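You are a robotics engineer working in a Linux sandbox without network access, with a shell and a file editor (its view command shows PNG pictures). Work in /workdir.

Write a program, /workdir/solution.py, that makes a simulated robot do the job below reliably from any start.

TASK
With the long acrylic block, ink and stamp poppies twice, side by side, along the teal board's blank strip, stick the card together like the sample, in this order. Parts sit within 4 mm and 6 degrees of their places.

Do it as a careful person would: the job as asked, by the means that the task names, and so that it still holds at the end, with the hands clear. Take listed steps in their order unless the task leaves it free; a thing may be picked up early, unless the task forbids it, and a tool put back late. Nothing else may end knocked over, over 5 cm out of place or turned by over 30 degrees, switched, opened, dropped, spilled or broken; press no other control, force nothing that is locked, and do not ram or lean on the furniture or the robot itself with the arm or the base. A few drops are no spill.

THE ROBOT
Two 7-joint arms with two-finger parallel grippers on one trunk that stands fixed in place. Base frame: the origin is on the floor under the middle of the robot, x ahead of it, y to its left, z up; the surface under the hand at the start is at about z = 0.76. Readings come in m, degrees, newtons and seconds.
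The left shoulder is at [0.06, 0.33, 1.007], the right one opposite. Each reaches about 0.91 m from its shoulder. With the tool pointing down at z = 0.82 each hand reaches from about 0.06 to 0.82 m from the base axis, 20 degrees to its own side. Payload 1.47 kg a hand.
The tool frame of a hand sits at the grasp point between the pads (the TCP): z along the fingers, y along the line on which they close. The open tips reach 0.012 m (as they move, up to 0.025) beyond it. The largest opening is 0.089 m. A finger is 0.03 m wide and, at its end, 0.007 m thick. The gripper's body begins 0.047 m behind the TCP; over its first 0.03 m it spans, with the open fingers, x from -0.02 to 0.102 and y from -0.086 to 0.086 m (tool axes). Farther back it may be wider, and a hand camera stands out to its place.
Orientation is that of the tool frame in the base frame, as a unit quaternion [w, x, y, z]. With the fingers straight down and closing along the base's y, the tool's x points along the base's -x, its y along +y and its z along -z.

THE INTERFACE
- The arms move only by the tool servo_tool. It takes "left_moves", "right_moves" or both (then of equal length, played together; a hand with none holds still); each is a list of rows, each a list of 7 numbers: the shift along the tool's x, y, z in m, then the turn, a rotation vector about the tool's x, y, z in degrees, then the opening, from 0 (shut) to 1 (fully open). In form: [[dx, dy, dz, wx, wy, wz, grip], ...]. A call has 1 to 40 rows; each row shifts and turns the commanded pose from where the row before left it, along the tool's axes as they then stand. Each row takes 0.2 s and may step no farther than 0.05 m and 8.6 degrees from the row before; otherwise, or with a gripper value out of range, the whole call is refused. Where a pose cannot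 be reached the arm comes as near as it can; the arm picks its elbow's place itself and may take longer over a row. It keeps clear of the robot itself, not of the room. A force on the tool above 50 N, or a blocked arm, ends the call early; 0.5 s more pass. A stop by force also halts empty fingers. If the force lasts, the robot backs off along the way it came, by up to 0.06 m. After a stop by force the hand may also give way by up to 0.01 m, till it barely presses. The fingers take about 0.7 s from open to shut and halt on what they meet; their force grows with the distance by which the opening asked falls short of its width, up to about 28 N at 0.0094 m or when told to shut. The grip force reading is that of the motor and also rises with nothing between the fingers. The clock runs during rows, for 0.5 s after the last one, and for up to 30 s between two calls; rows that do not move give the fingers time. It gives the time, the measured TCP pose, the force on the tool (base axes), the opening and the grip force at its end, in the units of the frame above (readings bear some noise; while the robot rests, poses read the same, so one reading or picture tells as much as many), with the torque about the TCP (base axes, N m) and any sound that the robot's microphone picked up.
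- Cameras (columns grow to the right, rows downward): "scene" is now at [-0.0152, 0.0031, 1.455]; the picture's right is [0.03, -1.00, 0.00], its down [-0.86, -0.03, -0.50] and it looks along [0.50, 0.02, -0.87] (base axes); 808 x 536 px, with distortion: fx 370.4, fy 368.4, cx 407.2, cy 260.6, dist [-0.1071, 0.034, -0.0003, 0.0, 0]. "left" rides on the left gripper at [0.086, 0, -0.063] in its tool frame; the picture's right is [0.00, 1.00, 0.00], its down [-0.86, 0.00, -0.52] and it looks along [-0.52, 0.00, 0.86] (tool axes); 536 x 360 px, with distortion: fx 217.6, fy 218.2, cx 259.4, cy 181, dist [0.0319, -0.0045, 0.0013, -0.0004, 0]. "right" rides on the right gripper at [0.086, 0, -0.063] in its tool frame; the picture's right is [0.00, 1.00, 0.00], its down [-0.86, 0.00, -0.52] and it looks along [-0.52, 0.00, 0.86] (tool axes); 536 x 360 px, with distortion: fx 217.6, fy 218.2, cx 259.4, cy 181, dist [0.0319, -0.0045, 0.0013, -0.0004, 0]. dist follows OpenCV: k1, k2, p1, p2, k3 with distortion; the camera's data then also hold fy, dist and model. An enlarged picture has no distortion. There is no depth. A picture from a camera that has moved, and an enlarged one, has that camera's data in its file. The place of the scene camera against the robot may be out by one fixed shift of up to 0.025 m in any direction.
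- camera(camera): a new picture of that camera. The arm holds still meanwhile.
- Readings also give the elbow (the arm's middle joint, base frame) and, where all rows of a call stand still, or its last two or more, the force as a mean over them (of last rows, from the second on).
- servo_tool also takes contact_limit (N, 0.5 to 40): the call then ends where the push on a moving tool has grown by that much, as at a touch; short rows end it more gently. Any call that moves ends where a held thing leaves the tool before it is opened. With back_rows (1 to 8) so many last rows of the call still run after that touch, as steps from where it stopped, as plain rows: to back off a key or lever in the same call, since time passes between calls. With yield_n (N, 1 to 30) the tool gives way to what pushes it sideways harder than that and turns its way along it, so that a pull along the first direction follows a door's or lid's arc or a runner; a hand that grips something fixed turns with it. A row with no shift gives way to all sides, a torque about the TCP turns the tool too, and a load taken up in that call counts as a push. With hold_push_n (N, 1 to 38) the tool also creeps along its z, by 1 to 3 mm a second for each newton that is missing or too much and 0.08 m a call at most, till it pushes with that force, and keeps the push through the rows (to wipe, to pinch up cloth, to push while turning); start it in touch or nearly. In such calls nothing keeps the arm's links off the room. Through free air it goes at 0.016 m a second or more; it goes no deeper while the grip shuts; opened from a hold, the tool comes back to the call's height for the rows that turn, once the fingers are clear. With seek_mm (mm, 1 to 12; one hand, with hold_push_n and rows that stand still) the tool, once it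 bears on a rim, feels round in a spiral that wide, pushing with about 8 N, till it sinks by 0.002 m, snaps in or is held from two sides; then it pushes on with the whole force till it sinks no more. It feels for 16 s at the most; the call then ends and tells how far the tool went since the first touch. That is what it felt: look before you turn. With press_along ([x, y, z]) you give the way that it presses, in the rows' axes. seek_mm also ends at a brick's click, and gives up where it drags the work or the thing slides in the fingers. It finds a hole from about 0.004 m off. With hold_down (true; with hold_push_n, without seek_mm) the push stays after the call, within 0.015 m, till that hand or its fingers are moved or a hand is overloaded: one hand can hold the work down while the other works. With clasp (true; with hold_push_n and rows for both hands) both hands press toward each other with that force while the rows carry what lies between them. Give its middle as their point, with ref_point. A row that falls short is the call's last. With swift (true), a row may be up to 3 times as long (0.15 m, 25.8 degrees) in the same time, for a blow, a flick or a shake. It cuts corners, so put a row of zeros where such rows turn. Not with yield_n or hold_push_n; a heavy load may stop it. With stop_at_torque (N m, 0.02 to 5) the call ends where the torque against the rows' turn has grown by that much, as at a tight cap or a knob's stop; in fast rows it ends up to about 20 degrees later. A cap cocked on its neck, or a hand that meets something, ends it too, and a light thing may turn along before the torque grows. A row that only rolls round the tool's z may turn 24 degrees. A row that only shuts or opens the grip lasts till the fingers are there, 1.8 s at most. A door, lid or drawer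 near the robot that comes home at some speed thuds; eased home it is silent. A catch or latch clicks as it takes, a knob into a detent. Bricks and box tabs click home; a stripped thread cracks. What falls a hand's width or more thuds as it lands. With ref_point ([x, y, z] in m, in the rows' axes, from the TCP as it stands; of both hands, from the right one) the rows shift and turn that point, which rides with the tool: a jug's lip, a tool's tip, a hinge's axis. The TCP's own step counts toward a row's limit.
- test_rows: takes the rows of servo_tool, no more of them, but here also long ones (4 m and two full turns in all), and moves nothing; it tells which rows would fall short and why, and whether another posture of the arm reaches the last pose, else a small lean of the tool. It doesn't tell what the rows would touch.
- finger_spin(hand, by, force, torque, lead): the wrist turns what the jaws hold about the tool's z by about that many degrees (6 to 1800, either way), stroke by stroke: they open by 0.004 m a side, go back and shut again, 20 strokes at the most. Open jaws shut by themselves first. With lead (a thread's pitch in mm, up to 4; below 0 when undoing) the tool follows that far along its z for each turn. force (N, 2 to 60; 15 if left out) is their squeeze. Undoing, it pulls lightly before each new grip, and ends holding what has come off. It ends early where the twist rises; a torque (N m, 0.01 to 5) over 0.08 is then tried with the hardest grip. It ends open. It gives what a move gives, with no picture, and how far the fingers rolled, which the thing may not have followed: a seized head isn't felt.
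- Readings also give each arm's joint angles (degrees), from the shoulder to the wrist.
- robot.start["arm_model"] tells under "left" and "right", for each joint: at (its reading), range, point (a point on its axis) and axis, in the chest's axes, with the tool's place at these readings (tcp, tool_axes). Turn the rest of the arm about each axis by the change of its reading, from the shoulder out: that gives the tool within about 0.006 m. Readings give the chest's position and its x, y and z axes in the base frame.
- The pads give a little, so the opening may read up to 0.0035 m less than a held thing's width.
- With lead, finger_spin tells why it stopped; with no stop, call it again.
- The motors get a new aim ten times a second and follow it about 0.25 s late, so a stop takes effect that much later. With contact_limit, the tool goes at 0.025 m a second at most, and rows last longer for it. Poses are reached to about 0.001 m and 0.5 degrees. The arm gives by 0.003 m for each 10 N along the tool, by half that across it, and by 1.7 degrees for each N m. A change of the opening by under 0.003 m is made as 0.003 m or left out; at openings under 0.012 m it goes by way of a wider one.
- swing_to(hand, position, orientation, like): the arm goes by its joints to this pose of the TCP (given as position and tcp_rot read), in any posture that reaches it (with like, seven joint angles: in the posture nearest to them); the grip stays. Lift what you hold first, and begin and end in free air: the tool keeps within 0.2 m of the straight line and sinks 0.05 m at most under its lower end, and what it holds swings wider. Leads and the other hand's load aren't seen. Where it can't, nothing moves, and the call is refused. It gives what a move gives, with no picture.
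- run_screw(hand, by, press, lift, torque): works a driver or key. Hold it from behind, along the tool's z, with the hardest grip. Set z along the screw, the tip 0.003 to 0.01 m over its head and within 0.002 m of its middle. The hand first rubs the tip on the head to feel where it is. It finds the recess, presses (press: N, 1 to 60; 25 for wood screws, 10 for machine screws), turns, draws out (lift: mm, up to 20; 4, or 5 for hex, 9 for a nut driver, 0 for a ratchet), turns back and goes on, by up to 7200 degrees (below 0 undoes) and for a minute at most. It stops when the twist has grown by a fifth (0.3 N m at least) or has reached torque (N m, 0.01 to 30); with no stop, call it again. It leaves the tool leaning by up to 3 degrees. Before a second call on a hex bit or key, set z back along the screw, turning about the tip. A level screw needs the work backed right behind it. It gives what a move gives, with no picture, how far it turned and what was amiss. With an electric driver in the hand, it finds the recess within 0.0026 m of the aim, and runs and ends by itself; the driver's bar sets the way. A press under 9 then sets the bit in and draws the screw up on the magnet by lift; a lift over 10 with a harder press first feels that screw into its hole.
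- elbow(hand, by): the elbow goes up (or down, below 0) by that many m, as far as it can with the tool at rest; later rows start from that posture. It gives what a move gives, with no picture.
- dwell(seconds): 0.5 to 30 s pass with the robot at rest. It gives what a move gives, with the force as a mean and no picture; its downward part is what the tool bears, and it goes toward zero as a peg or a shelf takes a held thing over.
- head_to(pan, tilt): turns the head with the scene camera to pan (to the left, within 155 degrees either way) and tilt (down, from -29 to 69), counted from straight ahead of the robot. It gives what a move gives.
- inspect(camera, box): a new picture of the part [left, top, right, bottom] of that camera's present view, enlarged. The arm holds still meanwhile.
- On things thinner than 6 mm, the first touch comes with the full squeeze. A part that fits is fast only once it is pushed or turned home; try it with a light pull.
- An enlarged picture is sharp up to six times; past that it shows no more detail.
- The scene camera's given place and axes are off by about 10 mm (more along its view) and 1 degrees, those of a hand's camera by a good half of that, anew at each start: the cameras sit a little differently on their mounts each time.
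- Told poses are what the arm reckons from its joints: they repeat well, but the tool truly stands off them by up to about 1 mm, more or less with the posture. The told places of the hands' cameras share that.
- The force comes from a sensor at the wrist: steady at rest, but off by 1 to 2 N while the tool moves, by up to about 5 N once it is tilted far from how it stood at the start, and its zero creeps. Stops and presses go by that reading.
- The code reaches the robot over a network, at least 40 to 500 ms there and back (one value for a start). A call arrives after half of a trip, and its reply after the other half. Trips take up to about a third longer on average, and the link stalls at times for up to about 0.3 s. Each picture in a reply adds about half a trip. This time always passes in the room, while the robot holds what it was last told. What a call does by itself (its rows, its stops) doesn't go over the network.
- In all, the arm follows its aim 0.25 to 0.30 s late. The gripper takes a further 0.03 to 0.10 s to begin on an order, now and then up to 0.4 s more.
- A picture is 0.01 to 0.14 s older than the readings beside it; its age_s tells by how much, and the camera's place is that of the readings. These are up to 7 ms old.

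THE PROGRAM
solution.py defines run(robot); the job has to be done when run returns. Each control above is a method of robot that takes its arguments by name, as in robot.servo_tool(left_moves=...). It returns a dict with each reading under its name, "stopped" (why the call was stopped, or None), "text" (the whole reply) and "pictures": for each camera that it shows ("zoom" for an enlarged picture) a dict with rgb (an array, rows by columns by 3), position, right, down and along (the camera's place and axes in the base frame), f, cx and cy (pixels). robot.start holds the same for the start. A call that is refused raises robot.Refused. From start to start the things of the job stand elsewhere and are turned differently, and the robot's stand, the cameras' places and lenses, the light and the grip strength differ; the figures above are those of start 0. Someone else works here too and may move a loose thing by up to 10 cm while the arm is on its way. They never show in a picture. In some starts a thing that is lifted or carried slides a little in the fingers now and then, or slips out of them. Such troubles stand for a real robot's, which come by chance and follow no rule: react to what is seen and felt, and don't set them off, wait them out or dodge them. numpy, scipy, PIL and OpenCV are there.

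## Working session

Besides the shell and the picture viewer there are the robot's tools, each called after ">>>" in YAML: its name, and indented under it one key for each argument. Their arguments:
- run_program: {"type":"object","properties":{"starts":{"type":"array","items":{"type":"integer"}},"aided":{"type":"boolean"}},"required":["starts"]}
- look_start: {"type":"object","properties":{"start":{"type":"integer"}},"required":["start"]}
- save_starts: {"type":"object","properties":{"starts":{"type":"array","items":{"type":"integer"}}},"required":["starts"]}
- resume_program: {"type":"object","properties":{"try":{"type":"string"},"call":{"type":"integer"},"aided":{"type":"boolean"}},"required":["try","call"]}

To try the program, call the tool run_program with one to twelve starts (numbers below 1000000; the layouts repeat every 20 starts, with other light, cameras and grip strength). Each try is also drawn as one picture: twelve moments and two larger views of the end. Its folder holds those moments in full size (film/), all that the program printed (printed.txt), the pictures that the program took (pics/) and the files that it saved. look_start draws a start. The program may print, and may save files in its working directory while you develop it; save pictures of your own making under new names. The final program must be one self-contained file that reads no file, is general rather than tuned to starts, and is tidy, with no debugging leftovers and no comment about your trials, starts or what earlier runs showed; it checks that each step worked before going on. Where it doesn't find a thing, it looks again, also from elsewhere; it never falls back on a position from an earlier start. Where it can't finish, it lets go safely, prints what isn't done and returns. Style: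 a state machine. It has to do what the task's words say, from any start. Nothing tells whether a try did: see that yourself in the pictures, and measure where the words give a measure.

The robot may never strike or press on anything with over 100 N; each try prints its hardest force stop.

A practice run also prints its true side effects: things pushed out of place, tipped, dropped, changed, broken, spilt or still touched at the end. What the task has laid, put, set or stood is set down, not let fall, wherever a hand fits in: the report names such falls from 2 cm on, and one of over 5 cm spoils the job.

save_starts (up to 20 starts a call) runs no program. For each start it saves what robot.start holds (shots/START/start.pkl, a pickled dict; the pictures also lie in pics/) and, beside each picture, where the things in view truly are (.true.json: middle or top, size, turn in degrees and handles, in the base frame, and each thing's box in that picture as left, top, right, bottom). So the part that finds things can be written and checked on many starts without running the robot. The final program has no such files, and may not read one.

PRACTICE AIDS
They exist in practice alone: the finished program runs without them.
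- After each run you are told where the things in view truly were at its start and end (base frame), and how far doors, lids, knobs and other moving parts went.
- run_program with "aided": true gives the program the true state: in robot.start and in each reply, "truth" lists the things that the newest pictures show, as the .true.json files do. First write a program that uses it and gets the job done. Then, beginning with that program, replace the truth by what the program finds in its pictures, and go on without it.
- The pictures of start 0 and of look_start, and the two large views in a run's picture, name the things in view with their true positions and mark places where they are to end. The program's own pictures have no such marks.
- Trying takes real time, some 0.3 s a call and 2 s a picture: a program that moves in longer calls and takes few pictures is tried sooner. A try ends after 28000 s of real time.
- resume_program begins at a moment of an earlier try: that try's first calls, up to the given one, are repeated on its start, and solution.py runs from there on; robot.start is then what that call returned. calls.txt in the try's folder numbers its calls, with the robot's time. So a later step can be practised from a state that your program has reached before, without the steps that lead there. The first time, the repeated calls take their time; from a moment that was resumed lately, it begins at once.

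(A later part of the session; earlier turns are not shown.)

```bash
cd /workdir/dev/parts; cat p2_vision.py p3_things.py
```

```text
# ---------------------------------------------------------------- colours

def ramp(value, low, high):
    return np.clip((value - low) / (high - low), 0, 1)


def warmth(rgb):
    return (rgb[..., 0] - rgb[..., 1]) / (rgb[..., 0] + rgb[..., 1] + 10)


def yellowness(rgb):
    return (rgb[..., 1] - rgb[..., 2]) / (rgb[..., 1] + rgb[..., 2] + 10)


def teal(rgb):
    return ramp(warmth(rgb), -0.05, -0.17) * ramp(rgb.max(axis=-1), 30, 60)


def pale(rgb):
    return ramp(warmth(rgb), -0.17, -0.04) * ramp(rgb.max(axis=-1), 30, 70)


def white(rgb):
    return pale(rgb) * ramp(yellowness(rgb), 0.12, 0.05)


def red(rgb):
    return ramp(warmth(rgb) - np.maximum(yellowness(rgb), 0), 0.08, 0.35)


def orange(rgb):
    return ramp(yellowness(rgb), 0.08, 0.33) * ramp(warmth(rgb), -0.1, 0.05)


def green(rgb):
    return ramp(yellowness(rgb), 0.04, 0.22) * ramp(warmth(rgb), -0.02, -0.14)


def black(rgb):
    """Graded, so that neither a highlight nor the blur of a bright neighbour eats much of it."""
    return ramp(rgb.max(axis=-1), 180, 0) * ramp(np.ptp(rgb, axis=-1), 85, 0) * ramp(warmth(rgb), -0.26, 0) / 2


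def navy(rgb):
    rgb = cv2.GaussianBlur(rgb, (0, 0), 0.8)
    return ramp(warmth(rgb) + yellowness(rgb), -0.08, -0.3) * ramp(rgb.max(axis=-1), 150, 100)


def brightness(rgb):
    return rgb[..., 2] / 128


def inked(rgb):
    """Thin dark marks, whatever the light on the paper around them."""
    grey = rgb.mean(axis=-1)
    return 2 * (1 - grey / (cv2.morphologyEx(grey, cv2.MORPH_CLOSE, np.ones((13, 13))) + 5))


# ---------------------------------------------------------------- pictures

class View:
    """A picture with its camera. fix corrects the told mount: a shift and a rotation vector."""

    def __init__(self, picture, fix=np.zeros(6)):
        self.picture = picture
        told = np.array([picture['right'], picture['down'], picture['along']], float).T
        self.origin = np.array(picture['position'], float) + told @ fix[:3]
        self.axes = told @ Rotation.from_rotvec(fix[3:]).as_matrix()
        self.focal = np.array([picture['f'], picture.get('fy', picture['f'])], float)
        self.centre = np.array([picture['cx'], picture['cy']], float)
        self.dist = np.array(picture.get('dist', np.zeros(5)), float)
        self.clear = np.ones(picture['rgb'].shape[:2], np.uint8)

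    def levelled(self, pivot, tilt):
        """The same view in a world that is turned about pivot, so that what had this tilt lies level."""
        view, back = copy(self), tipped(tilt).inv()
        view.origin, view.axes = pivot + back.apply(self.origin - pivot), back.as_matrix() @ self.axes
        return view

    def project(self, points):
        seen = (points - self.origin) @ self.axes
        flat = np.clip(seen[..., :2] / np.maximum(seen[..., 2:], 1e-3), -1.8, 1.8)
        x, y = flat[..., 0], flat[..., 1]
        k1, k2, p1, p2, k3 = self.dist
        r2 = x * x + y * y
        radial = 1 + r2 * (k1 + r2 * (k2 + r2 * k3))
        bent = np.stack([x * radial + 2 * p1 * x * y + p2 * (r2 + 2 * x * x),
                         y * radial + 2 * p2 * x * y + p1 * (r2 + 2 * y * y)], axis=-1)
        return bent * self.focal + self.centre

    def ground(self, pixels, z):
        """Where the rays through these pixels meet the level z."""
        flat = ((pixels - self.centre) / self.focal).reshape(-1, 1, 2)
        rays = lift(cv2.undistortPoints(flat, np.eye(3), self.dist).reshape(-1, 2), 1.0) @ self.axes.T
        return self.origin[:2] + rays[:, :2] * ((z - self.origin[2]) / rays[:, 2:])

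    def hide(self, corners):
        """Leave the convex body with these corners out of all measurements."""
        body = (corners[:, None] + (corners - corners[:, None]) * np.linspace(0, 1, 9)[:, None, None, None])
        body = body.reshape(-1, 3)
        body = body[(body - self.origin) @ self.axes[:, 2] > 0.005]
        if len(body) >= 3:
            cv2.fillConvexPoly(self.clear, cv2.convexHull(self.project(body).astype(np.int32)), 0)

    def sample(self, colour, points, blur=0.0):
        """A colour measure at a 2-D array of points, and which of them are in sight."""
        pixels = self.project(points).astype(np.float32)
        measure = colour(self.picture['rgb'].astype(np.float32)).astype(np.float32)
        if blur:
            distance = np.linalg.norm(points.mean(axis=(0, 1)) - self.origin)
            measure = cv2.GaussianBlur(measure, (0, 0), blur * self.focal[0] / distance)
        return (cv2.remap(measure, pixels, None, cv2.INTER_LINEAR),
                cv2.remap(self.clear, pixels, None, cv2.INTER_NEAREST).astype(np.float32))

    def plan(self, colour, pose, z, half, cell, blur=0.0):
        """The level z around a pose as seen from above; columns run along a, rows along b."""
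        a, b = (np.arange(-n, n + 1) * cell for n in np.broadcast_to(half, 2))
        return self.sample(colour, lift(pose.at(np.stack(np.meshgrid(a, b), axis=-1)), z), blur)


class Pattern:
    """How a flat thing looks from above in one colour measure: values, and where they count."""

    def __init__(self, colour, outline, band, cell=0.25 * MM, blur=0.5 * MM, least=0.6):
        """A filled outline, judged within band of its edge; a match must reach the quality least."""
        self.colour, self.band, self.cell, self.blur, self.least = colour, band, cell, blur, least
        self.extent = np.abs(outline).max(axis=0) + band
        self.half = np.ceil(self.extent / cell).astype(int)
        self.values = np.zeros(2 * self.half[::-1] + 1, np.float32)
        self.paint(outline, 1.0)
        inside = self.values.astype(np.uint8)
        from_edge = sum(cv2.distanceTransform(side, cv2.DIST_L2, 3) for side in (inside, 1 - inside))
        self.inside = self.values.copy()
        self.weights = np.float32(from_edge * cell <= band)

    def paint(self, outline, value):
        corners = np.round((outline / self.cell + self.half) * 16).astype(np.int32)
        cv2.fillPoly(self.values, [corners], value, shift=4)

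    def resampled(self, cell, blur):
        half = np.ceil(self.extent / cell).astype(int)
        scale = self.cell / cell
        shrink = np.column_stack([np.eye(2) * scale, half - self.half * scale])
        soft = [cv2.GaussianBlur(self.values, (0, 0), blur / self.cell),
                cv2.GaussianBlur(self.weights, (0, 0), 0.4 / scale)]
        return half, [cv2.warpAffine(layer, shrink, tuple(int(n) for n in 2 * half + 1)) for layer in soft]


def correlate(image, clear, values, weights):
    """Normalised correlation over the pixels in sight, for every shift of the pattern."""
    def total(layer, kernel):
        return cv2.matchTemplate(layer, kernel, cv2.TM_CCORR)

    values = values - np.float32(np.average(values, weights=weights))
    count = total(clear, weights) + 1e-3
    image_sum, pattern_sum = total(clear * image, weights), total(clear, weights * values)
    image_spread = total(clear * image ** 2, weights) - image_sum ** 2 / count
    pattern_spread = total(clear, weights * values ** 2) - pattern_sum ** 2 / count
    shared = total(clear * image, weights * values) - image_sum * pattern_sum / count
    spread = np.maximum(pattern_spread * (image_spread + 0.004 * count), 1e-6)
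    in_sight = pattern_spread / np.sum(weights * values ** 2)
    return shared / np.sqrt(spread) * ramp(in_sight, 0.2, 0.4)


def best_pose(view, pattern, near, z, reach, turn, cell):
    """One pass over all shifts within reach and all turns within turn, on a grid of cell."""
    blur = max(0.6 * cell, pattern.blur)
    half, (values, weights) = pattern.resampled(cell, blur)
    shifts = int(np.ceil(reach / cell))
    radius = int(np.hypot(*half) + 1.42 * shifts) + 1
    layers = view.plan(pattern.colour, near, z, radius, cell, 0.8 * blur)
    step = np.degrees(1.5 / np.hypot(*half))
    steps = int(np.ceil(turn / step))
    best = Pose(near.xy, near.yaw), -1.0
    for yaw in np.linspace(-turn, turn, 2 * steps + 1):
        turned = np.column_stack([rot2(yaw), radius - rot2(yaw) @ (half + shifts)])
        size = tuple(int(n) for n in 2 * (half + shifts) + 1)
        image, clear = (cv2.warpAffine(layer, turned, size, flags=cv2.INTER_LINEAR | cv2.WARP_INVERSE_MAP)
                        for layer in layers)
        _, quality, _, peak = cv2.minMaxLoc(correlate(image, clear, values, weights))
        if quality > best[1]:
            best = near * Pose(yaw=yaw) * Pose((np.array(peak) - shifts) * cell), quality
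    return best, step


def match(view, pattern, near, z, reach, turn):
    """The pose at level z where the pattern fits best, from coarse to fine, and how well it fits."""
    cell = max(min(reach / 8, pattern.band / 2), pattern.cell)
    while True:
        (near, quality), step = best_pose(view, pattern, near, z, reach, turn, cell)
        if cell <= pattern.cell:
            return near, quality
        reach, turn, cell = 2 * cell, min(turn, 1.5 * step), max(cell / 2.5, pattern.cell)


def fit_tilted(views, pattern, near, z):
    """The pose, height and tilt at which a pattern fits two views best, and how well it fits."""
    def finds(x):
        pivot = lift(near.xy, z + x[0] * MM)
        return [match(view.levelled(pivot, x[1:]), pattern, near, pivot[2], 15 * MM, 6) for view in views]

    def misfit(x):
        (first, quality), (second, other) = finds(x)
        return first.distance(second) / 0.02 - quality - other

    x = minimize(misfit, np.zeros(3), method='Nelder-Mead',
                 options=dict(initial_simplex=8 * np.eye(4, 3) - 2, xatol=0.5, fatol=0.005, maxfev=90)).x
    pose, quality = min(finds(x), key=lambda find: find[1])
    middle = lift(near.xy, z + x[0] * MM) + tipped(x[1:]).apply(lift(pose.xy - near.xy, 0))
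    return Pose(middle[:2], pose.yaw), middle[2], tuple(x[1:]), quality


def find_edges(view, card, points, normals, reach):
    """Where the pale card gives way to teal near these points of its outline,
    which of them are in sight, and which of those show a sound edge."""
    points, normals = card.at(points), normals @ rot2(card.yaw).T
    steps = np.linspace(-reach, reach, 41)
    lines = lift(points[:, None] + steps[:, None] * normals[:, None], CARD_Z)
    profile, clear = view.sample(lambda rgb: rgb[..., 0], lines)
    fall = -np.gradient(cv2.GaussianBlur(profile, (9, 1), 1.5), axis=1)
    around_peak = np.abs(np.arange(len(steps)) - fall.argmax(axis=1)[:, None]) <= 8
    weight = np.maximum(fall - 0.5 * fall.max(axis=1)[:, None], 0) * around_peak + 1e-12
    offset = weight @ steps / weight.sum(axis=1)
    in_sight = clear.all(axis=1)
    sound = in_sight & (np.abs(offset) < 0.85 * reach) & (profile[:, 0] > 1.2 * profile[:, -1])
    return points + offset[:, None] * normals, in_sight, sound


def fit_card(view, near):
    """The card's exact pose from its edges; None unless both long and short ones bear it out."""
    points, normals = edge_points(CARD_OUTLINE, 1.5 * MM)
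    change = np.zeros(3)

    def gaps(x):
        return np.sum(((near * spot(*x)).local(found) - points) * normals, axis=1) / MM

    for reach in (3.5 * MM, 1.5 * MM):
        found, in_sight, sound = find_edges(view, near * spot(*change), points, normals, reach)
        change = least_squares(lambda x: np.r_[gaps(x)[sound], 0.3 * x], change, loss='cauchy', f_scale=0.4).x
    agree = sound & (np.abs(gaps(change)) < 0.7)
    if all(np.sum(agree & side) >= max(4, np.sum(in_sight & side) / 2) for side in np.abs(normals.T) > 0.5):
        return near * spot(*change)
    return None


def fit_camera(sightings):
    """From (view, rough pose) of the card seen several ways: the camera's fix, the card's
    pose, and the share of its edge that agrees with them."""
    points, normals = edge_points(CARD_OUTLINE, 3 * MM)
    views, poses = zip(*sightings)
    fix, card = np.zeros(6), poses[-1]
    for reach in (8 * MM, 4 * MM, 2.5 * MM):
        edges = []
        for view, pose in zip(views, poses):
            view = View(view.picture, fix)
            found, _, sound = find_edges(view, pose, points, normals, reach)
            if sound.sum() > 10:
                edges.append((view.picture, view.project(lift(found[sound], CARD_Z)), sound))

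        def gaps(x):
            pose = Pose(x[6:8], x[8])
            return np.concatenate([np.sum((pose.local(View(picture, x[:6]).ground(pixels, CARD_Z)) - points[sound])
                                          * normals[sound], axis=1) / MM for picture, pixels, sound in edges])

        def misfit(x):
            """Stray edge points count for little; the told mount settles what the views leave open."""
            gap = gaps(x) / 0.4
            return np.r_[0.4 * np.sign(gap) * np.sqrt(np.log1p(gap ** 2)), x[:3] / 0.01, x[3:6] / 0.02]

        if len(edges) < 3:
            return fix, card, 0.0
        best = least_squares(misfit, np.r_[fix, card.xy, card.yaw], x_scale=[1e-3] * 8 + [0.1]).x
        fix, card = best[:6], Pose(best[6:8], best[8])
        poses = [card] * len(views)
    return fix, card, np.sum(np.abs(gaps(best)) < 0.6) / (len(points) * len(views))


# ---------------------------------------------------------------- the things of the job

CARD_OUTLINE = rectangle(108, 139.7)
BOARD_OUTLINE = rectangle(210, 510, (40, 0))         # in the card's frame, like the easel
EASEL_OUTLINE = rectangle(72, 152, (109, 0))
BRACKET_OUTLINES = [rectangle(*size, np.multiply(middle, corner)) for corner in product((1, -1), repeat=2)
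                    for size, middle in (((26, 7), (48, 73.5)), ((7, 26), (57.5, 63.5)))]
BLOCK_OUTLINE = rectangle(59, 148)
STRIP_OUTLINE = rectangle(57, 140)
BORDER_OUTLINE = rectangle(10, 140)
BANNER_OUTLINE = np.array([(-10, -32), (0, -27), (10, -32), (10, 32), (0, 27), (-10, 32)]) * MM
POPPY_OUTLINE = circle(12.6, degrees=np.arange(0, 360, 36))
PETALS_OUTLINE = np.vstack([circle(6.6, rot2(turn) @ (6.7, 0), turn + np.linspace(-72, 72, 9))
                            for turn in range(0, 360, 72)])
CENTRE_OUTLINE = circle(6)
LABEL_OUTLINE = np.array([(-25, -35), (-16.5, -37.2), (1.5, -38), (17.7, -27.4), (24.7, -9.2),
                          (24.5, 11.3), (18, 26), (2.5, 38), (-25, 35.3)]) * MM
FELT_OUTLINE = rectangle(47, 75)

# The stamp's picture is a line of grass under flowers, given as (a, b, radius).
# The upper flowers are drawn differently on the stamp's label.
GRASS_OUTLINE = rectangle(2, 67, (-22.3, 0))
LOW_FLOWERS = [(-12.1, 24, 3.8), (-11.8, 7.5, 3.8), (-11.8, -6.7, 3.8), (-12, -23.5, 3.8), (-0.4, 30.3, 5.3),
               (-2.8, 15.1, 5), (1.9, 0.2, 6), (-2.7, -14.4, 5), (-0.2, -29.6, 5.3)]
PRINT_FLOWERS = LOW_FLOWERS + [(11, 21.3, 5.8), (16.6, 7.7, 6.2), (16.6, -6.7, 6.2), (11, -20.7, 6.2)]
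LABEL_FLOWERS = LOW_FLOWERS + [(11.5, 14.3, 6.5), (16.5, -4, 5.5), (15.7, -17.7, 5), (10.8, -26.7, 4.5)]
PRINT_PLACES = [spot(0, 33.5), spot(0, -33.5)]       # in the strip's frame


def draw_poppies(pattern, flowers, paper, ink):
    for a, b, radius in flowers:
        for size, value in ((radius + 0.3, ink), (radius - 0.3, paper), (0.4 * radius, ink)):
            pattern.paint(circle(size, (a, b)), value)
    pattern.paint(GRASS_OUTLINE, (paper + ink) / 2)
    return pattern


def label_pattern():
    pattern = Pattern(brightness, LABEL_OUTLINE, 3 * MM, 0.3 * MM, blur=1 * MM, least=0.45)
    pattern.weights, pattern.values = np.maximum(pattern.weights, pattern.inside), 0.3 + 0.7 * pattern.inside
    return draw_poppies(pattern, LABEL_FLOWERS, 1.0, -1.0)


def print_pattern():
    pattern = Pattern(inked, rectangle(48, 66), 3 * MM, 0.3 * MM, blur=0.8 * MM, least=0.4)
    pattern.weights, pattern.values = pattern.inside, np.zeros_like(pattern.values)
    return draw_poppies(pattern, PRINT_FLOWERS, 0.0, 1.0)


def photo_pattern(view, outline, pose, z):
    """The ink marks within an outline, just as they look in this view."""
    pattern = Pattern(inked, 0.95 * outline, 4 * MM, blur=0.7 * MM, least=0.7)
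    pattern.values, clear = view.plan(inked, pose, z, pattern.half, pattern.cell)
    pattern.weights = pattern.inside * clear
    return pattern


@dataclass(eq=False)
class Thing:
    """Something flat that a hand has to find."""
    name: str
    hand: 'Hand'
    pattern: Pattern
    outline: np.ndarray
    symmetry: int                # it looks the same again after this turn; 0 if it is round
    pose: Pose                   # where it was last seen or is expected
    base: float                  # the height that it rests at
    face: float = PAPER          # how far above its base the pattern lies
    thickness: float = PAPER
    bite: float = 8.4 * MM       # how far under its top the fingertips grip it, so that it may slide a little
    place: Pose = None           # where the sample has it, in the card's frame
    beneath: 'Thing' = None      # the part that it goes on, if not on the card itself
    press_spots: tuple = (0,)    # in mm along b
    slack: int = 0               # how far from its middle it may be gripped, in mm along b
    flats: tuple = (0,)          # the directions across which it can be gripped
    stand: Pose = None           # where it lay ready, in the card's frame
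    lane: int = 18               # its way along the board, in mm along a: clear of the easel and of stands' edges
    tilt: tuple = UPRIGHT        # about the base's x and y, if it leans on something
    held: Pose = None            # while in the fingers: its pose in the hand's frame ...
    hang: float = 0.0            # ... and how far its base hangs under the TCP
    stuck: bool = False
    brushed: bool = False
    picks: int = 0
    nudges: int = 0
    wipes: int = 0
    failed_grips: list = field(default_factory=list)

    @property
    def width(self):
        return np.ptp(self.outline, axis=0).min()

    @property
    def depth(self):
        """How far it or the fingertips that hold it reach under the TCP."""
        return max(self.hang, tip_reach(self.width))

    @property
    def ends(self):
        """Where along b the fingertips can push its ends sideways."""
        b = max(self.outline[:, 1].max() - 22 * MM, 0)
        return {b, -b}

    @property
    def place_z(self):
        return CARD_Z + (PAPER if self.beneath else 0)

    def find_in(self, view, near, base, reach, turn):
        """Its pose in a view, if it lies within reach and turn of near, and the quality of the match."""
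        view = view.levelled(lift(near.xy, base + self.face), self.tilt)
        pose, quality = match(view, self.pattern, near, base + self.face, reach, min(turn, self.symmetry / 2))
        expected = pose.distance(near) < 4 * MM          # there a weaker match will do
        if quality < self.pattern.least - 0.1 * expected:
            return None, quality
        return pose.turned_towards(near.yaw, self.symmetry or 360), quality

    def grips(self):
        """Poses of the hand, in this thing's frame, from which the fingers close across its width."""
        return [spot(0, b, flat + side) for b in range(-self.slack, self.slack + 1, 5)
                for flat in self.flats for side in (90, -90)]


def card_parts(card, left, right):
    """The parts in the order of assembly: where they lie ready, and where the sample has them."""
    def part(name, hand, colour, outline, symmetry, stand, place, looks=None, band=3, **details):
        pattern = Pattern(colour, outline if looks is None else looks, band * MM, least=0.67)
        return Thing(name, hand, pattern, outline, symmetry, card * stand, STAND_Z, place=place, stand=stand, **details)

    border = dict(press_spots=(35, -35), slack=60, lane=40)
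    flower = dict(looks=PETALS_OUTLINE, flats=(18, 54, 90, 126, 162))
    dome = dict(looks=circle(5.3), band=4.5, thickness=5 * MM, bite=6 * MM, flats=range(0, 180, 15))
    poppies = [part('orange poppy', left, orange, POPPY_OUTLINE, 72, spot(48, 126), spot(-40, -52), **flower),
               part('red poppy', left, red, POPPY_OUTLINE, 72, spot(48, 198), spot(-40, -21), **flower)]
    return [
        part('strip', right, white, STRIP_OUTLINE, 180, spot(-8, -172), spot(13.5, 0),
             press_spots=(35, -35), slack=40, lane=-8),
        part('lower border', right, red, BORDER_OUTLINE, 180, spot(70, -172), spot(-20.5, 0), **border),
        part('upper border', right, red, BORDER_OUTLINE, 180, spot(112, -172), spot(47.5, 0), **border),
        *poppies,
        part('banner', left, green, BANNER_OUTLINE, 180, spot(108, 160), spot(-40, 32), slack=25),
        *(part(f"{poppy.name}'s centre", left, black, CENTRE_OUTLINE, 0, spot(-64, 0) * poppy.stand, poppy.place,
               beneath=poppy, **dome) for poppy in poppies),
    ]
```

```bash
cd /workdir/dev/parts; cat p4_hand.py; sed -n 1,300p p5_job.py
```

```text
# ---------------------------------------------------------------- the hands

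OPEN = 0.0888
GOOD_POSTURE = [25, -45, -50, 125, -35, 90, -110]
CAMERA_OUTLINE = rectangle(40, 50, (-82, 0))         # in the hand's frame
TIPS_OUTLINE = rectangle(12, 30)                     # the shut fingertips, closing along a
TIPS_EDGE = 4 * MM                                   # from their middle to the edge of their flat end ...
TIPS_CORNER = 13 * MM                                # ... and to its corners


class Setback(Exception):
    """A step did not work out; the job recovers and tries it again."""


def tip_reach(opening):
    """How far the fingertips stand beyond the TCP: they swing on links 55 mm long."""
    return 0.055 * np.sqrt(1 - (0.6448 - (OPEN - opening) / 0.11) ** 2) - 0.029


def downward(yaw, lean=UPRIGHT):
    """The tool's axes at this turn, leaning by so much about the two axes of the hand's flat frame."""
    return Rotation.from_euler('yxz', (180 + lean[1], lean[0], yaw), degrees=True)


class Hand:
    """An arm with its fingers pointing down. In the hand's flat frame they close along
    the second axis, and the camera rides on the negative side of the first."""

    def __init__(self, robot, side):
        self.robot, self.side = robot, side
        self.sign = 1 if side == 'left' else -1
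        self.reading = robot.start
        self.fix, self.level = np.zeros(6), 0.0      # corrections of its camera and its heights
        self.card = None                             # the card's pose as this hand sees it
        self.tare, self.parked, self.leaning = np.zeros(3), False, UPRIGHT
        self.opening, self.yaw = float(self.read('finger_gap')), 0.0
        self.follow()

    def read(self, name):
        return np.array(self.reading[f'{self.side}_{name}'], float)

    @property
    def position(self):
        return self.read('position') - (0, 0, self.level)

    @property
    def rotation(self):
        return Rotation.from_quat(np.roll(self.read('tcp_rot'), -1))

    @property
    def pose(self):
        x, y, _ = self.rotation.apply((-1, 0, 0))
        return Pose(self.position[:2], np.degrees(np.arctan2(y, x))).turned_towards(self.yaw, 360)

    @property
    def holding(self):
        return self.read('grasp_force') > 3 and self.read('finger_gap') > max(self.opening, 4 * MM)

    @property
    def push(self):
        """The force on the tool, over what it read before the last touch."""
        return self.read('force') - self.tare

    def follow(self):
        """Take the measured pose as the commanded one, as the robot does after a stop."""
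        self.aim, self.axes, self.yaw = self.position, self.rotation, self.pose.yaw

    def row_to(self, aim, axes):
        back = self.axes.inv()
        row = [*back.apply(aim - self.aim), *(back * axes).as_rotvec(degrees=True), min(self.opening / OPEN, 1.0)]
        self.aim, self.axes = aim, axes
        return [float(value) for value in row]

    def send(self, rows, **options):
        """Play rows; True if they ended at a touch that was asked for."""
        self.reading = self.robot.servo_tool(**{f'{self.side}_moves': rows}, **options)
        self.parked = False
        stopped = self.reading['stopped']
        if not stopped and np.linalg.norm(self.position - self.aim) < 0.015:
            return False
        self.follow()
        if stopped and 'contact_limit' in options and 'left the tool' not in stopped:
            return True
        raise Setback(stopped or f'the {self.side} arm fell short')

    def move(self, *waypoints, step=0.03):
        """Go in straight lines through (pose, height) waypoints; upright, unless a load was gripped leaning."""
        if self.leaning != UPRIGHT and not self.holding:
            self.lean(UPRIGHT)
        path = [np.r_[self.aim, self.yaw]]
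        for pose, z in waypoints:
            goal = np.r_[pose.xy, z, pose.yaw]
            change = goal - path[-1]
            count = np.ceil(max(np.linalg.norm(change[:3]) / step, abs(change[3]) / 7, 1))
            path += list(np.linspace(path[-1], goal, int(count) + 1)[1:])
        for first in range(1, len(path), 24):
            stretch = path[first:first + 24]
            self.yaw = stretch[-1][3]
            self.send([self.row_to(point[:3], downward(point[3], self.leaning)) for point in stretch])

    def shift(self, by, **options):
        """Move without turning."""
        count = int(max(1, np.ceil(np.linalg.norm(by) / 0.03)))
        return self.send([self.row_to(self.aim + np.asarray(by) / count, self.axes) for _ in range(count)], **options)

    def lean(self, angles):
        """Tilt about the fingertips, to these angles from upright."""
        reach = (0, 0, tip_reach(self.opening))
        tips = self.aim + self.axes.apply(reach)
        turn = (downward(self.yaw, angles) * self.axes.inv()).as_rotvec(degrees=True)
        steps = np.linspace(0, turn, max(2, int(np.ceil(np.linalg.norm(turn) / 7))) + 1)[1:]
        way = [Rotation.from_rotvec(step, degrees=True) * self.axes for step in steps]
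        self.leaning = self.leaning if angles == UPRIGHT else angles
        self.send([self.row_to(tips - axes.apply(reach), axes) for axes in way])
        self.leaning = angles

    def rise_to(self, z):
        if self.aim[2] < z - MM:
            self.shift((0, 0, z - self.aim[2]))

    def set_opening(self, opening):
        self.opening = min(opening, OPEN)
        self.shift((0, 0, 0))

    def fly(self, pose, z, opening=None):
        """Go to a pose over the top of everything, unless it is close by."""
        cruise = max(z, self.aim[2], 0 if self.pose.close_to(pose, 0.02, 20) else TRAVEL_Z)
        self.rise_to(cruise)
        self.opening = self.opening if opening is None else min(opening, OPEN)
        self.move((pose, cruise), (pose, z), step=0.04)

    def settle(self, pose, z):
        """Go to a pose and make up for what the joints lag behind."""
        for _ in range(4):
            self.move((pose, z))
            lag, twist = self.position - self.aim, (self.rotation * self.axes.inv()).as_rotvec()
            if np.abs(lag).max() < 0.4 * MM and np.degrees(np.abs(twist).max()) < 0.3:
                return
            self.aim, self.axes = self.aim + 0.7 * lag, Rotation.from_rotvec(0.7 * twist) * self.axes

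    def touch(self, lowest):
        """Sink gently to the height lowest; True if the hand met something on the way."""
        self.tare = self.read('force')
        for _ in range(3):
            if not self.shift((0, 0, lowest - self.aim[2]), contact_limit=2.0):
                return False
            if self.push[2] > 0.25:
                break
        return True

    def press(self, force, seconds, rest=0.0):
        """From a touch, push down without dragging what lies beneath; then ease off to rest below the touch."""
        end = self.aim - (0, 0, rest)
        for _ in range(10):
            if self.push[2] > 0.92 * force:
                break
            self.shift(MM * np.r_[0.12 * self.push[:2], -0.3 * min(force - self.push[2], 5)])
        else:
            raise Setback('nothing bore the push')
        self.reading = self.robot.dwell(seconds=seconds)
        self.send([self.row_to(self.aim + (end - self.aim) / left, self.axes) for left in (3, 2, 1)])

    def dab(self, force):
        """From just above something, push it briefly with this force and rise again; True if it bore the push."""
        down, up = [-3] + [-0.4] * 22, [0, 3, 3]
        rows = [self.row_to(self.aim + (0, 0, step * MM), self.axes) for step in down + up]
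        without_touch = self.aim[2]
        self.send(rows, contact_limit=force, back_rows=len(up))
        self.follow()
        return self.position[2] > without_touch + 2 * MM

    def park(self):
        """Lift the hand and swing it aside, into a posture that suits the whole job."""
        if self.parked:
            return
        with suppress(Setback):
            self.rise_to(TRAVEL_Z)
        with suppress(Setback):
            self.move((Pose((0.35, 0.25 * self.sign), self.yaw), 1.08), step=0.04)
        position, yaw = [0.35, 0.5 * self.sign, 1.08], 90.0 * self.sign
        self.reading = self.robot.swing_to(hand=self.side, position=position, like=GOOD_POSTURE,
                                           orientation=np.roll(downward(yaw).as_quat(), 1).tolist())
        self.yaw, self.parked, self.leaning = yaw, True, UPRIGHT
        self.follow()

    def look(self):
        """A view from this hand's camera, without its fingers."""
        picture = self.robot.camera(camera=self.side)['pictures'][self.side]
        view = View({**picture, 'position': np.subtract(picture['position'], (0, 0, self.level))}, self.fix)
        gap = self.read('finger_gap')
        tip = tip_reach(gap)
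        finger = np.array([(x, y, z) for half, thick, z in ((0.014, 0.009, tip), (0.018, 0.016, tip - 0.03),
                                                            (0.02, 0.03, -0.06))
                           for x in (-half, half) for y in (gap / 2, gap / 2 + thick)])
        for side in (1, -1):
            view.hide(self.position + self.rotation.apply(finger * (1, side, 1)))
        return view


# ---------------------------------------------------------------- the job

INK_FORCE, STAMP_FORCE, STICK_FORCE = 14.0, 20.0, 7.0
BLOCK_CARRY_Z = 0.80     # heights of a carried thing's base: low, in case it slips out
PART_CARRY_Z = 0.7875
GAP = 1.8 * MM           # left between neighbours, so that none comes to lie on another's edge
TOLERANCE = 4 * MM, 6    # of a place, in distance and turn
LEAN = 8.0               # of a hand that presses a part on: a finger's edge clings less than the flat tips
PINCH_LEAN = 12.0        # of a hand that takes a part off a flat top: the fingers' corners reach under its edge ...
PINCH_SINK = 2.6 * MM    # ... and are kept down by aiming so much deeper
WIPE = 3 * MM            # the fingertips slide this far to come off a part that clings to them
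SUPPORTS = (TABLE_Z, BOARD_Z, CARD_Z, CARD_Z + PAPER, STAND_Z, STAND_Z + PAPER)
MOST_PICKS, MOST_NUDGES, MOST_WIPES, MOST_SETBACKS, MOST_STAMPINGS = 8, 6, 6, 8, 4


class State(Enum):
    SURVEY = auto()          # arms aside; find board, ink pad and block
    CALIBRATE = auto()       # each hand measures its camera and its height on the card
    FIND = auto()            # look at the thing in turn and decide what it needs
    PICK = auto()
    INK = auto()
    STAMP = auto()
    CHECK_PRINT = auto()
    PUT_BACK = auto()        # the block
    LAY = auto()             # a part
    BRUSH = auto()           # off a neighbour's edge
    NUDGE = auto()           # into its place
    PRESS = auto()
    WIPE_OFF = auto()        # the fingertips from a part that clings to them
    NEXT = auto()
    RECOVER = auto()
    FINISH = auto()
    DONE = auto()


class Job:
    """Each state is the method of its name and returns the next state; a Setback leads to RECOVER."""

    def __init__(self, robot):
        self.robot = robot
        self.left, self.right = Hand(robot, 'left'), Hand(robot, 'right')
        self.card_pattern = Pattern(pale, CARD_OUTLINE, 8 * MM, 0.5 * MM, least=0.45)
        self.print_pattern = print_pattern()
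        self.block = self.pad = self.strip = self.block_home = self.label_photo = None
        self.parts, self.to_do = [], []
        self.calibrated = False
        self.block_step = State.INK                  # what comes next with the block in hand
        self.prints = self.stampings = self.setbacks = 0
        self.flaws = []

    def run(self):
        state = State.SURVEY
        while state is not State.DONE:
            try:
                state = getattr(self, state.name.lower())()
            except (Setback, self.robot.Refused) as trouble:
                print(f'{state.name.lower()}: {trouble}')
                self.setbacks += 1
                if state is State.FINISH:
                    break
                state = State.RECOVER if self.setbacks <= MOST_SETBACKS else State.FINISH
        self.report()

    @property
    def thing(self):
        return self.to_do[0]

    # ------------------------------------------------------------ states

    def survey(self):
        for hand in (self.left, self.right):
            hand.park()
        card = self.find_board()
        self.left.card = self.right.card = card
        self.parts = card_parts(card, self.left, self.right)
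        self.strip = self.parts[0]
        beside_board = card * spot(150, -370)
        self.block = Thing('acrylic block', self.right, label_pattern(), BLOCK_OUTLINE, 360, beside_board,
                           TABLE_Z, face=LABEL_Z - TABLE_Z, thickness=0.02, bite=16 * MM)
        self.pad = Thing('ink pad', self.right, Pattern(navy, FELT_OUTLINE, 5 * MM), FELT_OUTLINE, 180,
                         beside_board, TABLE_Z, 0.0125)
        self.to_do = [self.block] + self.parts
        for thing in (self.block, self.pad):
            self.search_with_head(thing)
        return State.CALIBRATE

    def calibrate(self):
        rough = self.right.card
        self.calibrate_hand(self.left)
        self.left.park()
        self.right.card = self.left.card
        self.calibrate_hand(self.right)
        for part in self.parts:
            part.pose = part.hand.card * part.stand
        for thing in (self.block, self.pad):
            thing.pose = self.right.card * rough.inverse() * thing.pose
        self.locate(self.pad)
        self.calibrated = True
        return State.FIND

    def find(self):
        thing = self.thing
        self.other_hand().park()
        view = self.locate(thing)
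        if thing is self.block:
            if self.block_home is None:
                self.block_home, self.label_photo = thing.pose, photo_pattern(view, LABEL_OUTLINE, thing.pose, LABEL_Z)
            at_home = thing.pose.close_to(self.block_home, 0.035, 15) and thing.base < TABLE_Z + 3 * MM
            return State.NEXT if self.prints == len(PRINT_PLACES) and at_home else State.PICK
        if thing is self.strip and thing.pattern.colour is white:
            self.judge_prints(view)
            thing.pattern = photo_pattern(view, thing.outline, thing.pose, thing.base + thing.face)
        if self.card_has_moved(thing.hand, view):
            return State.FIND
        if thing.stuck:
            if not self.in_place(thing, *TOLERANCE):
                self.flaws.append(f'the {thing.name} is stuck off its place')
            return State.NEXT
        if not self.in_place(thing, 15 * MM, 36 if thing.slack == 0 else 10):
            return State.PICK
        gap = clearance(thing.pose.at(thing.outline), self.stuck_outlines(thing.hand, thing.place_z))
        if gap < GAP / 2 and not thing.brushed and thing is not self.strip:
            return State.BRUSH
        straight = min(4.0, np.degrees(4.4 * MM / np.ptp(thing.outline[:, 1])))
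        return State.PRESS if self.in_place(thing, 3 * MM, straight) else State.NUDGE

    def pick(self):
        thing = self.thing
        if thing.picks >= MOST_PICKS:
            return State.FINISH
        thing.picks += 1
        pose = self.best_grip(thing)[0]
        thing.failed_grips.append(pose)
        if thing is self.block:
            self.grip_block(pose)
        else:
            self.grip_part(thing, pose)
        return self.take_up(thing)

    def ink(self):
        self.locate(self.pad)
        felt = self.pad.pose.turned_towards(self.right.card.yaw, 180)
        for a in (2.5, -2.5):    # the felt is hardly larger than the stamp
            self.set_stamp_on(felt * spot(a, 0), FELT_Z)
            if self.block.hang - tip_reach(self.block.width) > 10 * MM:
                self.release(self.block, FELT_Z)     # it has slid down: take it anew while the pad bears it
                return State.FIND
            if not self.press_stamp(INK_FORCE, 0.5):
                return State.FINISH
        self.block_step = State.STAMP
        return self.block_step

    def stamp(self):
        self.locate(self.strip)
        self.set_stamp_on(self.strip.pose * PRINT_PLACES[self.prints], self.strip.base + PAPER)
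        self.block_step = State.CHECK_PRINT
        self.stampings += 1
        return self.block_step if self.press_stamp(STAMP_FORCE, 1.5) else State.FINISH

    def check_print(self):
        self.go_beside(self.pad)
        view = self.head_view(self.strip.pose, 0.12)
        strip, _ = self.strip.find_in(view, self.strip.pose, self.strip.base, 0.05, 10)
        if strip is None:
            raise Setback('the strip is out of sight')
        place = strip * PRINT_PLACES[self.prints]
        if match(view, self.print_pattern, place, self.strip.base + PAPER, 12 * MM, 8)[1] >= self.print_pattern.least:
            self.prints += 1
        elif self.stampings >= MOST_STAMPINGS:
            return State.FINISH
        self.block_step = State.INK if self.prints < len(PRINT_PLACES) else State.PUT_BACK
        return self.block_step

    def put_back(self):
        hand, block = self.right, self.block
        for a, b in ((0, 0), (30, 0), (-30, 0), (0, 30), (0, -30)):
            self.bring_block(self.block_home * spot(a, b), TABLE_Z + 0.02)
            if hand.touch(TABLE_Z + block.hang - 5 * MM) and hand.position[2] - block.hang < TABLE_Z + 4 * MM:
                self.release(block, TABLE_Z)
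                return State.FIND
        raise Setback('there is no room for the block')

    def lay(self):
        part, hand = self.thing, self.thing.hand
        hover = part.place_z + 7 * MM + part.depth
        self.carry(part, hand.card * part.place)
        hand.move((self.hand_pose(part, hand.card * part.place), hover))
        if self.card_has_moved(hand, self.look_past_load(hand)):
            return State.LAY
        pose = self.hand_pose(part, self.aim_for(part))
        hand.fly(pose, hover)
        hand.settle(pose, hover)
        self.check_held(part)
        if self.finger_room(part, hand.pose, self.stuck_outlines(hand)) < 5 * MM:
            hand.touch(CARD_Z + PAPER + MM + part.depth)             # the tips stay off the stuck parts
        elif not hand.touch(part.place_z + part.depth - 3 * MM):
            raise Setback(f'the {part.name} met nothing at its place')
        self.release(part, part.place_z)
        return State.FIND

    def brush(self):
        """Pass the fingertips from the neighbours over the part's edge: should it lean on them, it drops off."""
        part = self.thing
        outward = np.sign(part.place.xy[0] - self.strip.place.xy[0])
        part.brushed = True
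        for b in part.ends:
            start = np.array((-outward * (part.width / 2 + 11 * MM), b))
            self.sweep(part.pose.at(start), part.pose.at(start + (outward * 8 * MM, 0)), CARD_Z + PAPER + 1.2 * MM)
        return State.FIND

    def nudge(self):
        """Push the part to its place with the side of the fingertips, from where it stands out most."""
        part, hand = self.thing, self.thing.hand
        part.nudges += 1
        aim = self.aim_for(part)
        off = aim.inverse() * part.pose.turned_towards(aim.yaw, part.symmetry or 1)
        reach = part.outline.max(axis=0) + TIPS_OUTLINE.max(axis=0)
        neighbours = self.stuck_outlines(hand, part.place_z)
        on_neighbour = clearance(part.pose.at(part.outline), neighbours) < -MM
        pushes = [(off.at((0, b)), np.array((1, 0))) for b in part.ends] + [(off.xy, np.array((0, 1)))]
        for point, axis in sorted(pushes, key=lambda push: -abs(push[0] @ push[1])):
            error, side = abs(point @ axis), axis * np.sign(point @ axis)
            start, end = point + side * (reach + 4 * MM), point + side * (reach - error)
            room = clearance(aim.at(start + TIPS_OUTLINE), neighbours) > MM
            if error > MM and (room or on_neighbour) and part.nudges <= MOST_NUDGES:
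                self.sweep(aim.at(start), aim.at(end), (part.base if room else part.place_z + PAPER) + 0.8 * MM)
                part.pose = Pose((part.pose.xy + aim.xy) / 2, part.pose.yaw)
                return State.FIND
        return State.PRESS if self.in_place(part, *TOLERANCE) else State.PICK

    def press(self):
        part, hand = self.thing, self.thing.hand
        for b in part.press_spots:
            self.poise(hand, part.pose.at((0, b * MM)) + rot2(hand.card.yaw) @ (TIPS_EDGE, 0))
            hand.lean((-LEAN * np.sign(wrap(hand.yaw - hand.card.yaw)), 0))
            marks = self.marks_around(part)
            if not hand.dab(STICK_FORCE):
                raise Setback(f'the fingertips met nothing at the {part.name}')
            if not self.stays_behind(part, marks):
                return State.WIPE_OFF
        part.stuck = True
        return State.FIND

    def wipe_off(self):
        """Set what clings to the fingertips down again, and slide them off it."""
        part, hand = self.thing, self.thing.hand
        part.wipes += 1
        top = part.base + part.thickness + tip_reach(0)
        hand.shift((0, 0, top + 4 * MM - hand.aim[2]))
        if not hand.touch(top - 3 * MM):
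            raise Setback(f'the fingertips met nothing at the {part.name}')
        hand.press(STICK_FORCE, 0.5, rest=0.6 * MM)
        for _ in range(3):
            hand.shift(lift(rot2(hand.card.yaw) @ (0, (-1) ** part.wipes * WIPE / 3), 0))
        if part.wipes > MOST_WIPES:
            return State.FINISH
        marks = self.marks_around(part)
        hand.shift((0, 0, 6 * MM))
        return State.FIND if self.stays_behind(part, marks) else State.WIPE_OFF

    def next(self):
        self.to_do.pop(0)
        self.setbacks = 0
        if not self.to_do:
            return State.FINISH
        self.thing.stuck = False
        return State.FIND

    def recover(self):
        if not self.calibrated:
            return State.SURVEY
        thing, hand = self.thing, self.thing.hand
        if thing.held is not None:
            if hand.holding:
                return self.take_up(thing)
            thing.pose, thing.held = hand.pose * thing.held, None
        elif hand.holding:
            hand.set_opening(self.opening_for(thing))
        hand.rise_to(self.look_height(thing))
        self.other_hand().park()
        if self.setbacks > 2:
            hand.park()
        self.search(thing)
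        return State.FIND

    def finish(self):
        if self.to_do and self.thing.held is not None and self.thing.hand.holding:
            thing = self.thing
            if thing is self.block:
                thing.hand.move((self.hand_pose(thing, self.block_home), self.carry_height(thing)))
            thing.hand.touch(TABLE_Z + thing.depth - 3 * MM)
            self.release(thing, thing.hand.position[2] - thing.hang)
        for hand in (self.left, self.right):
            hand.park()
        return State.DONE

    def report(self):
        undone = [f'print {number} is missing' for number in range(self.prints + 1, len(PRINT_PLACES) + 1)]
        if self.block in self.to_do and self.block.picks:
            undone.append('the block may not be back in its place')
```

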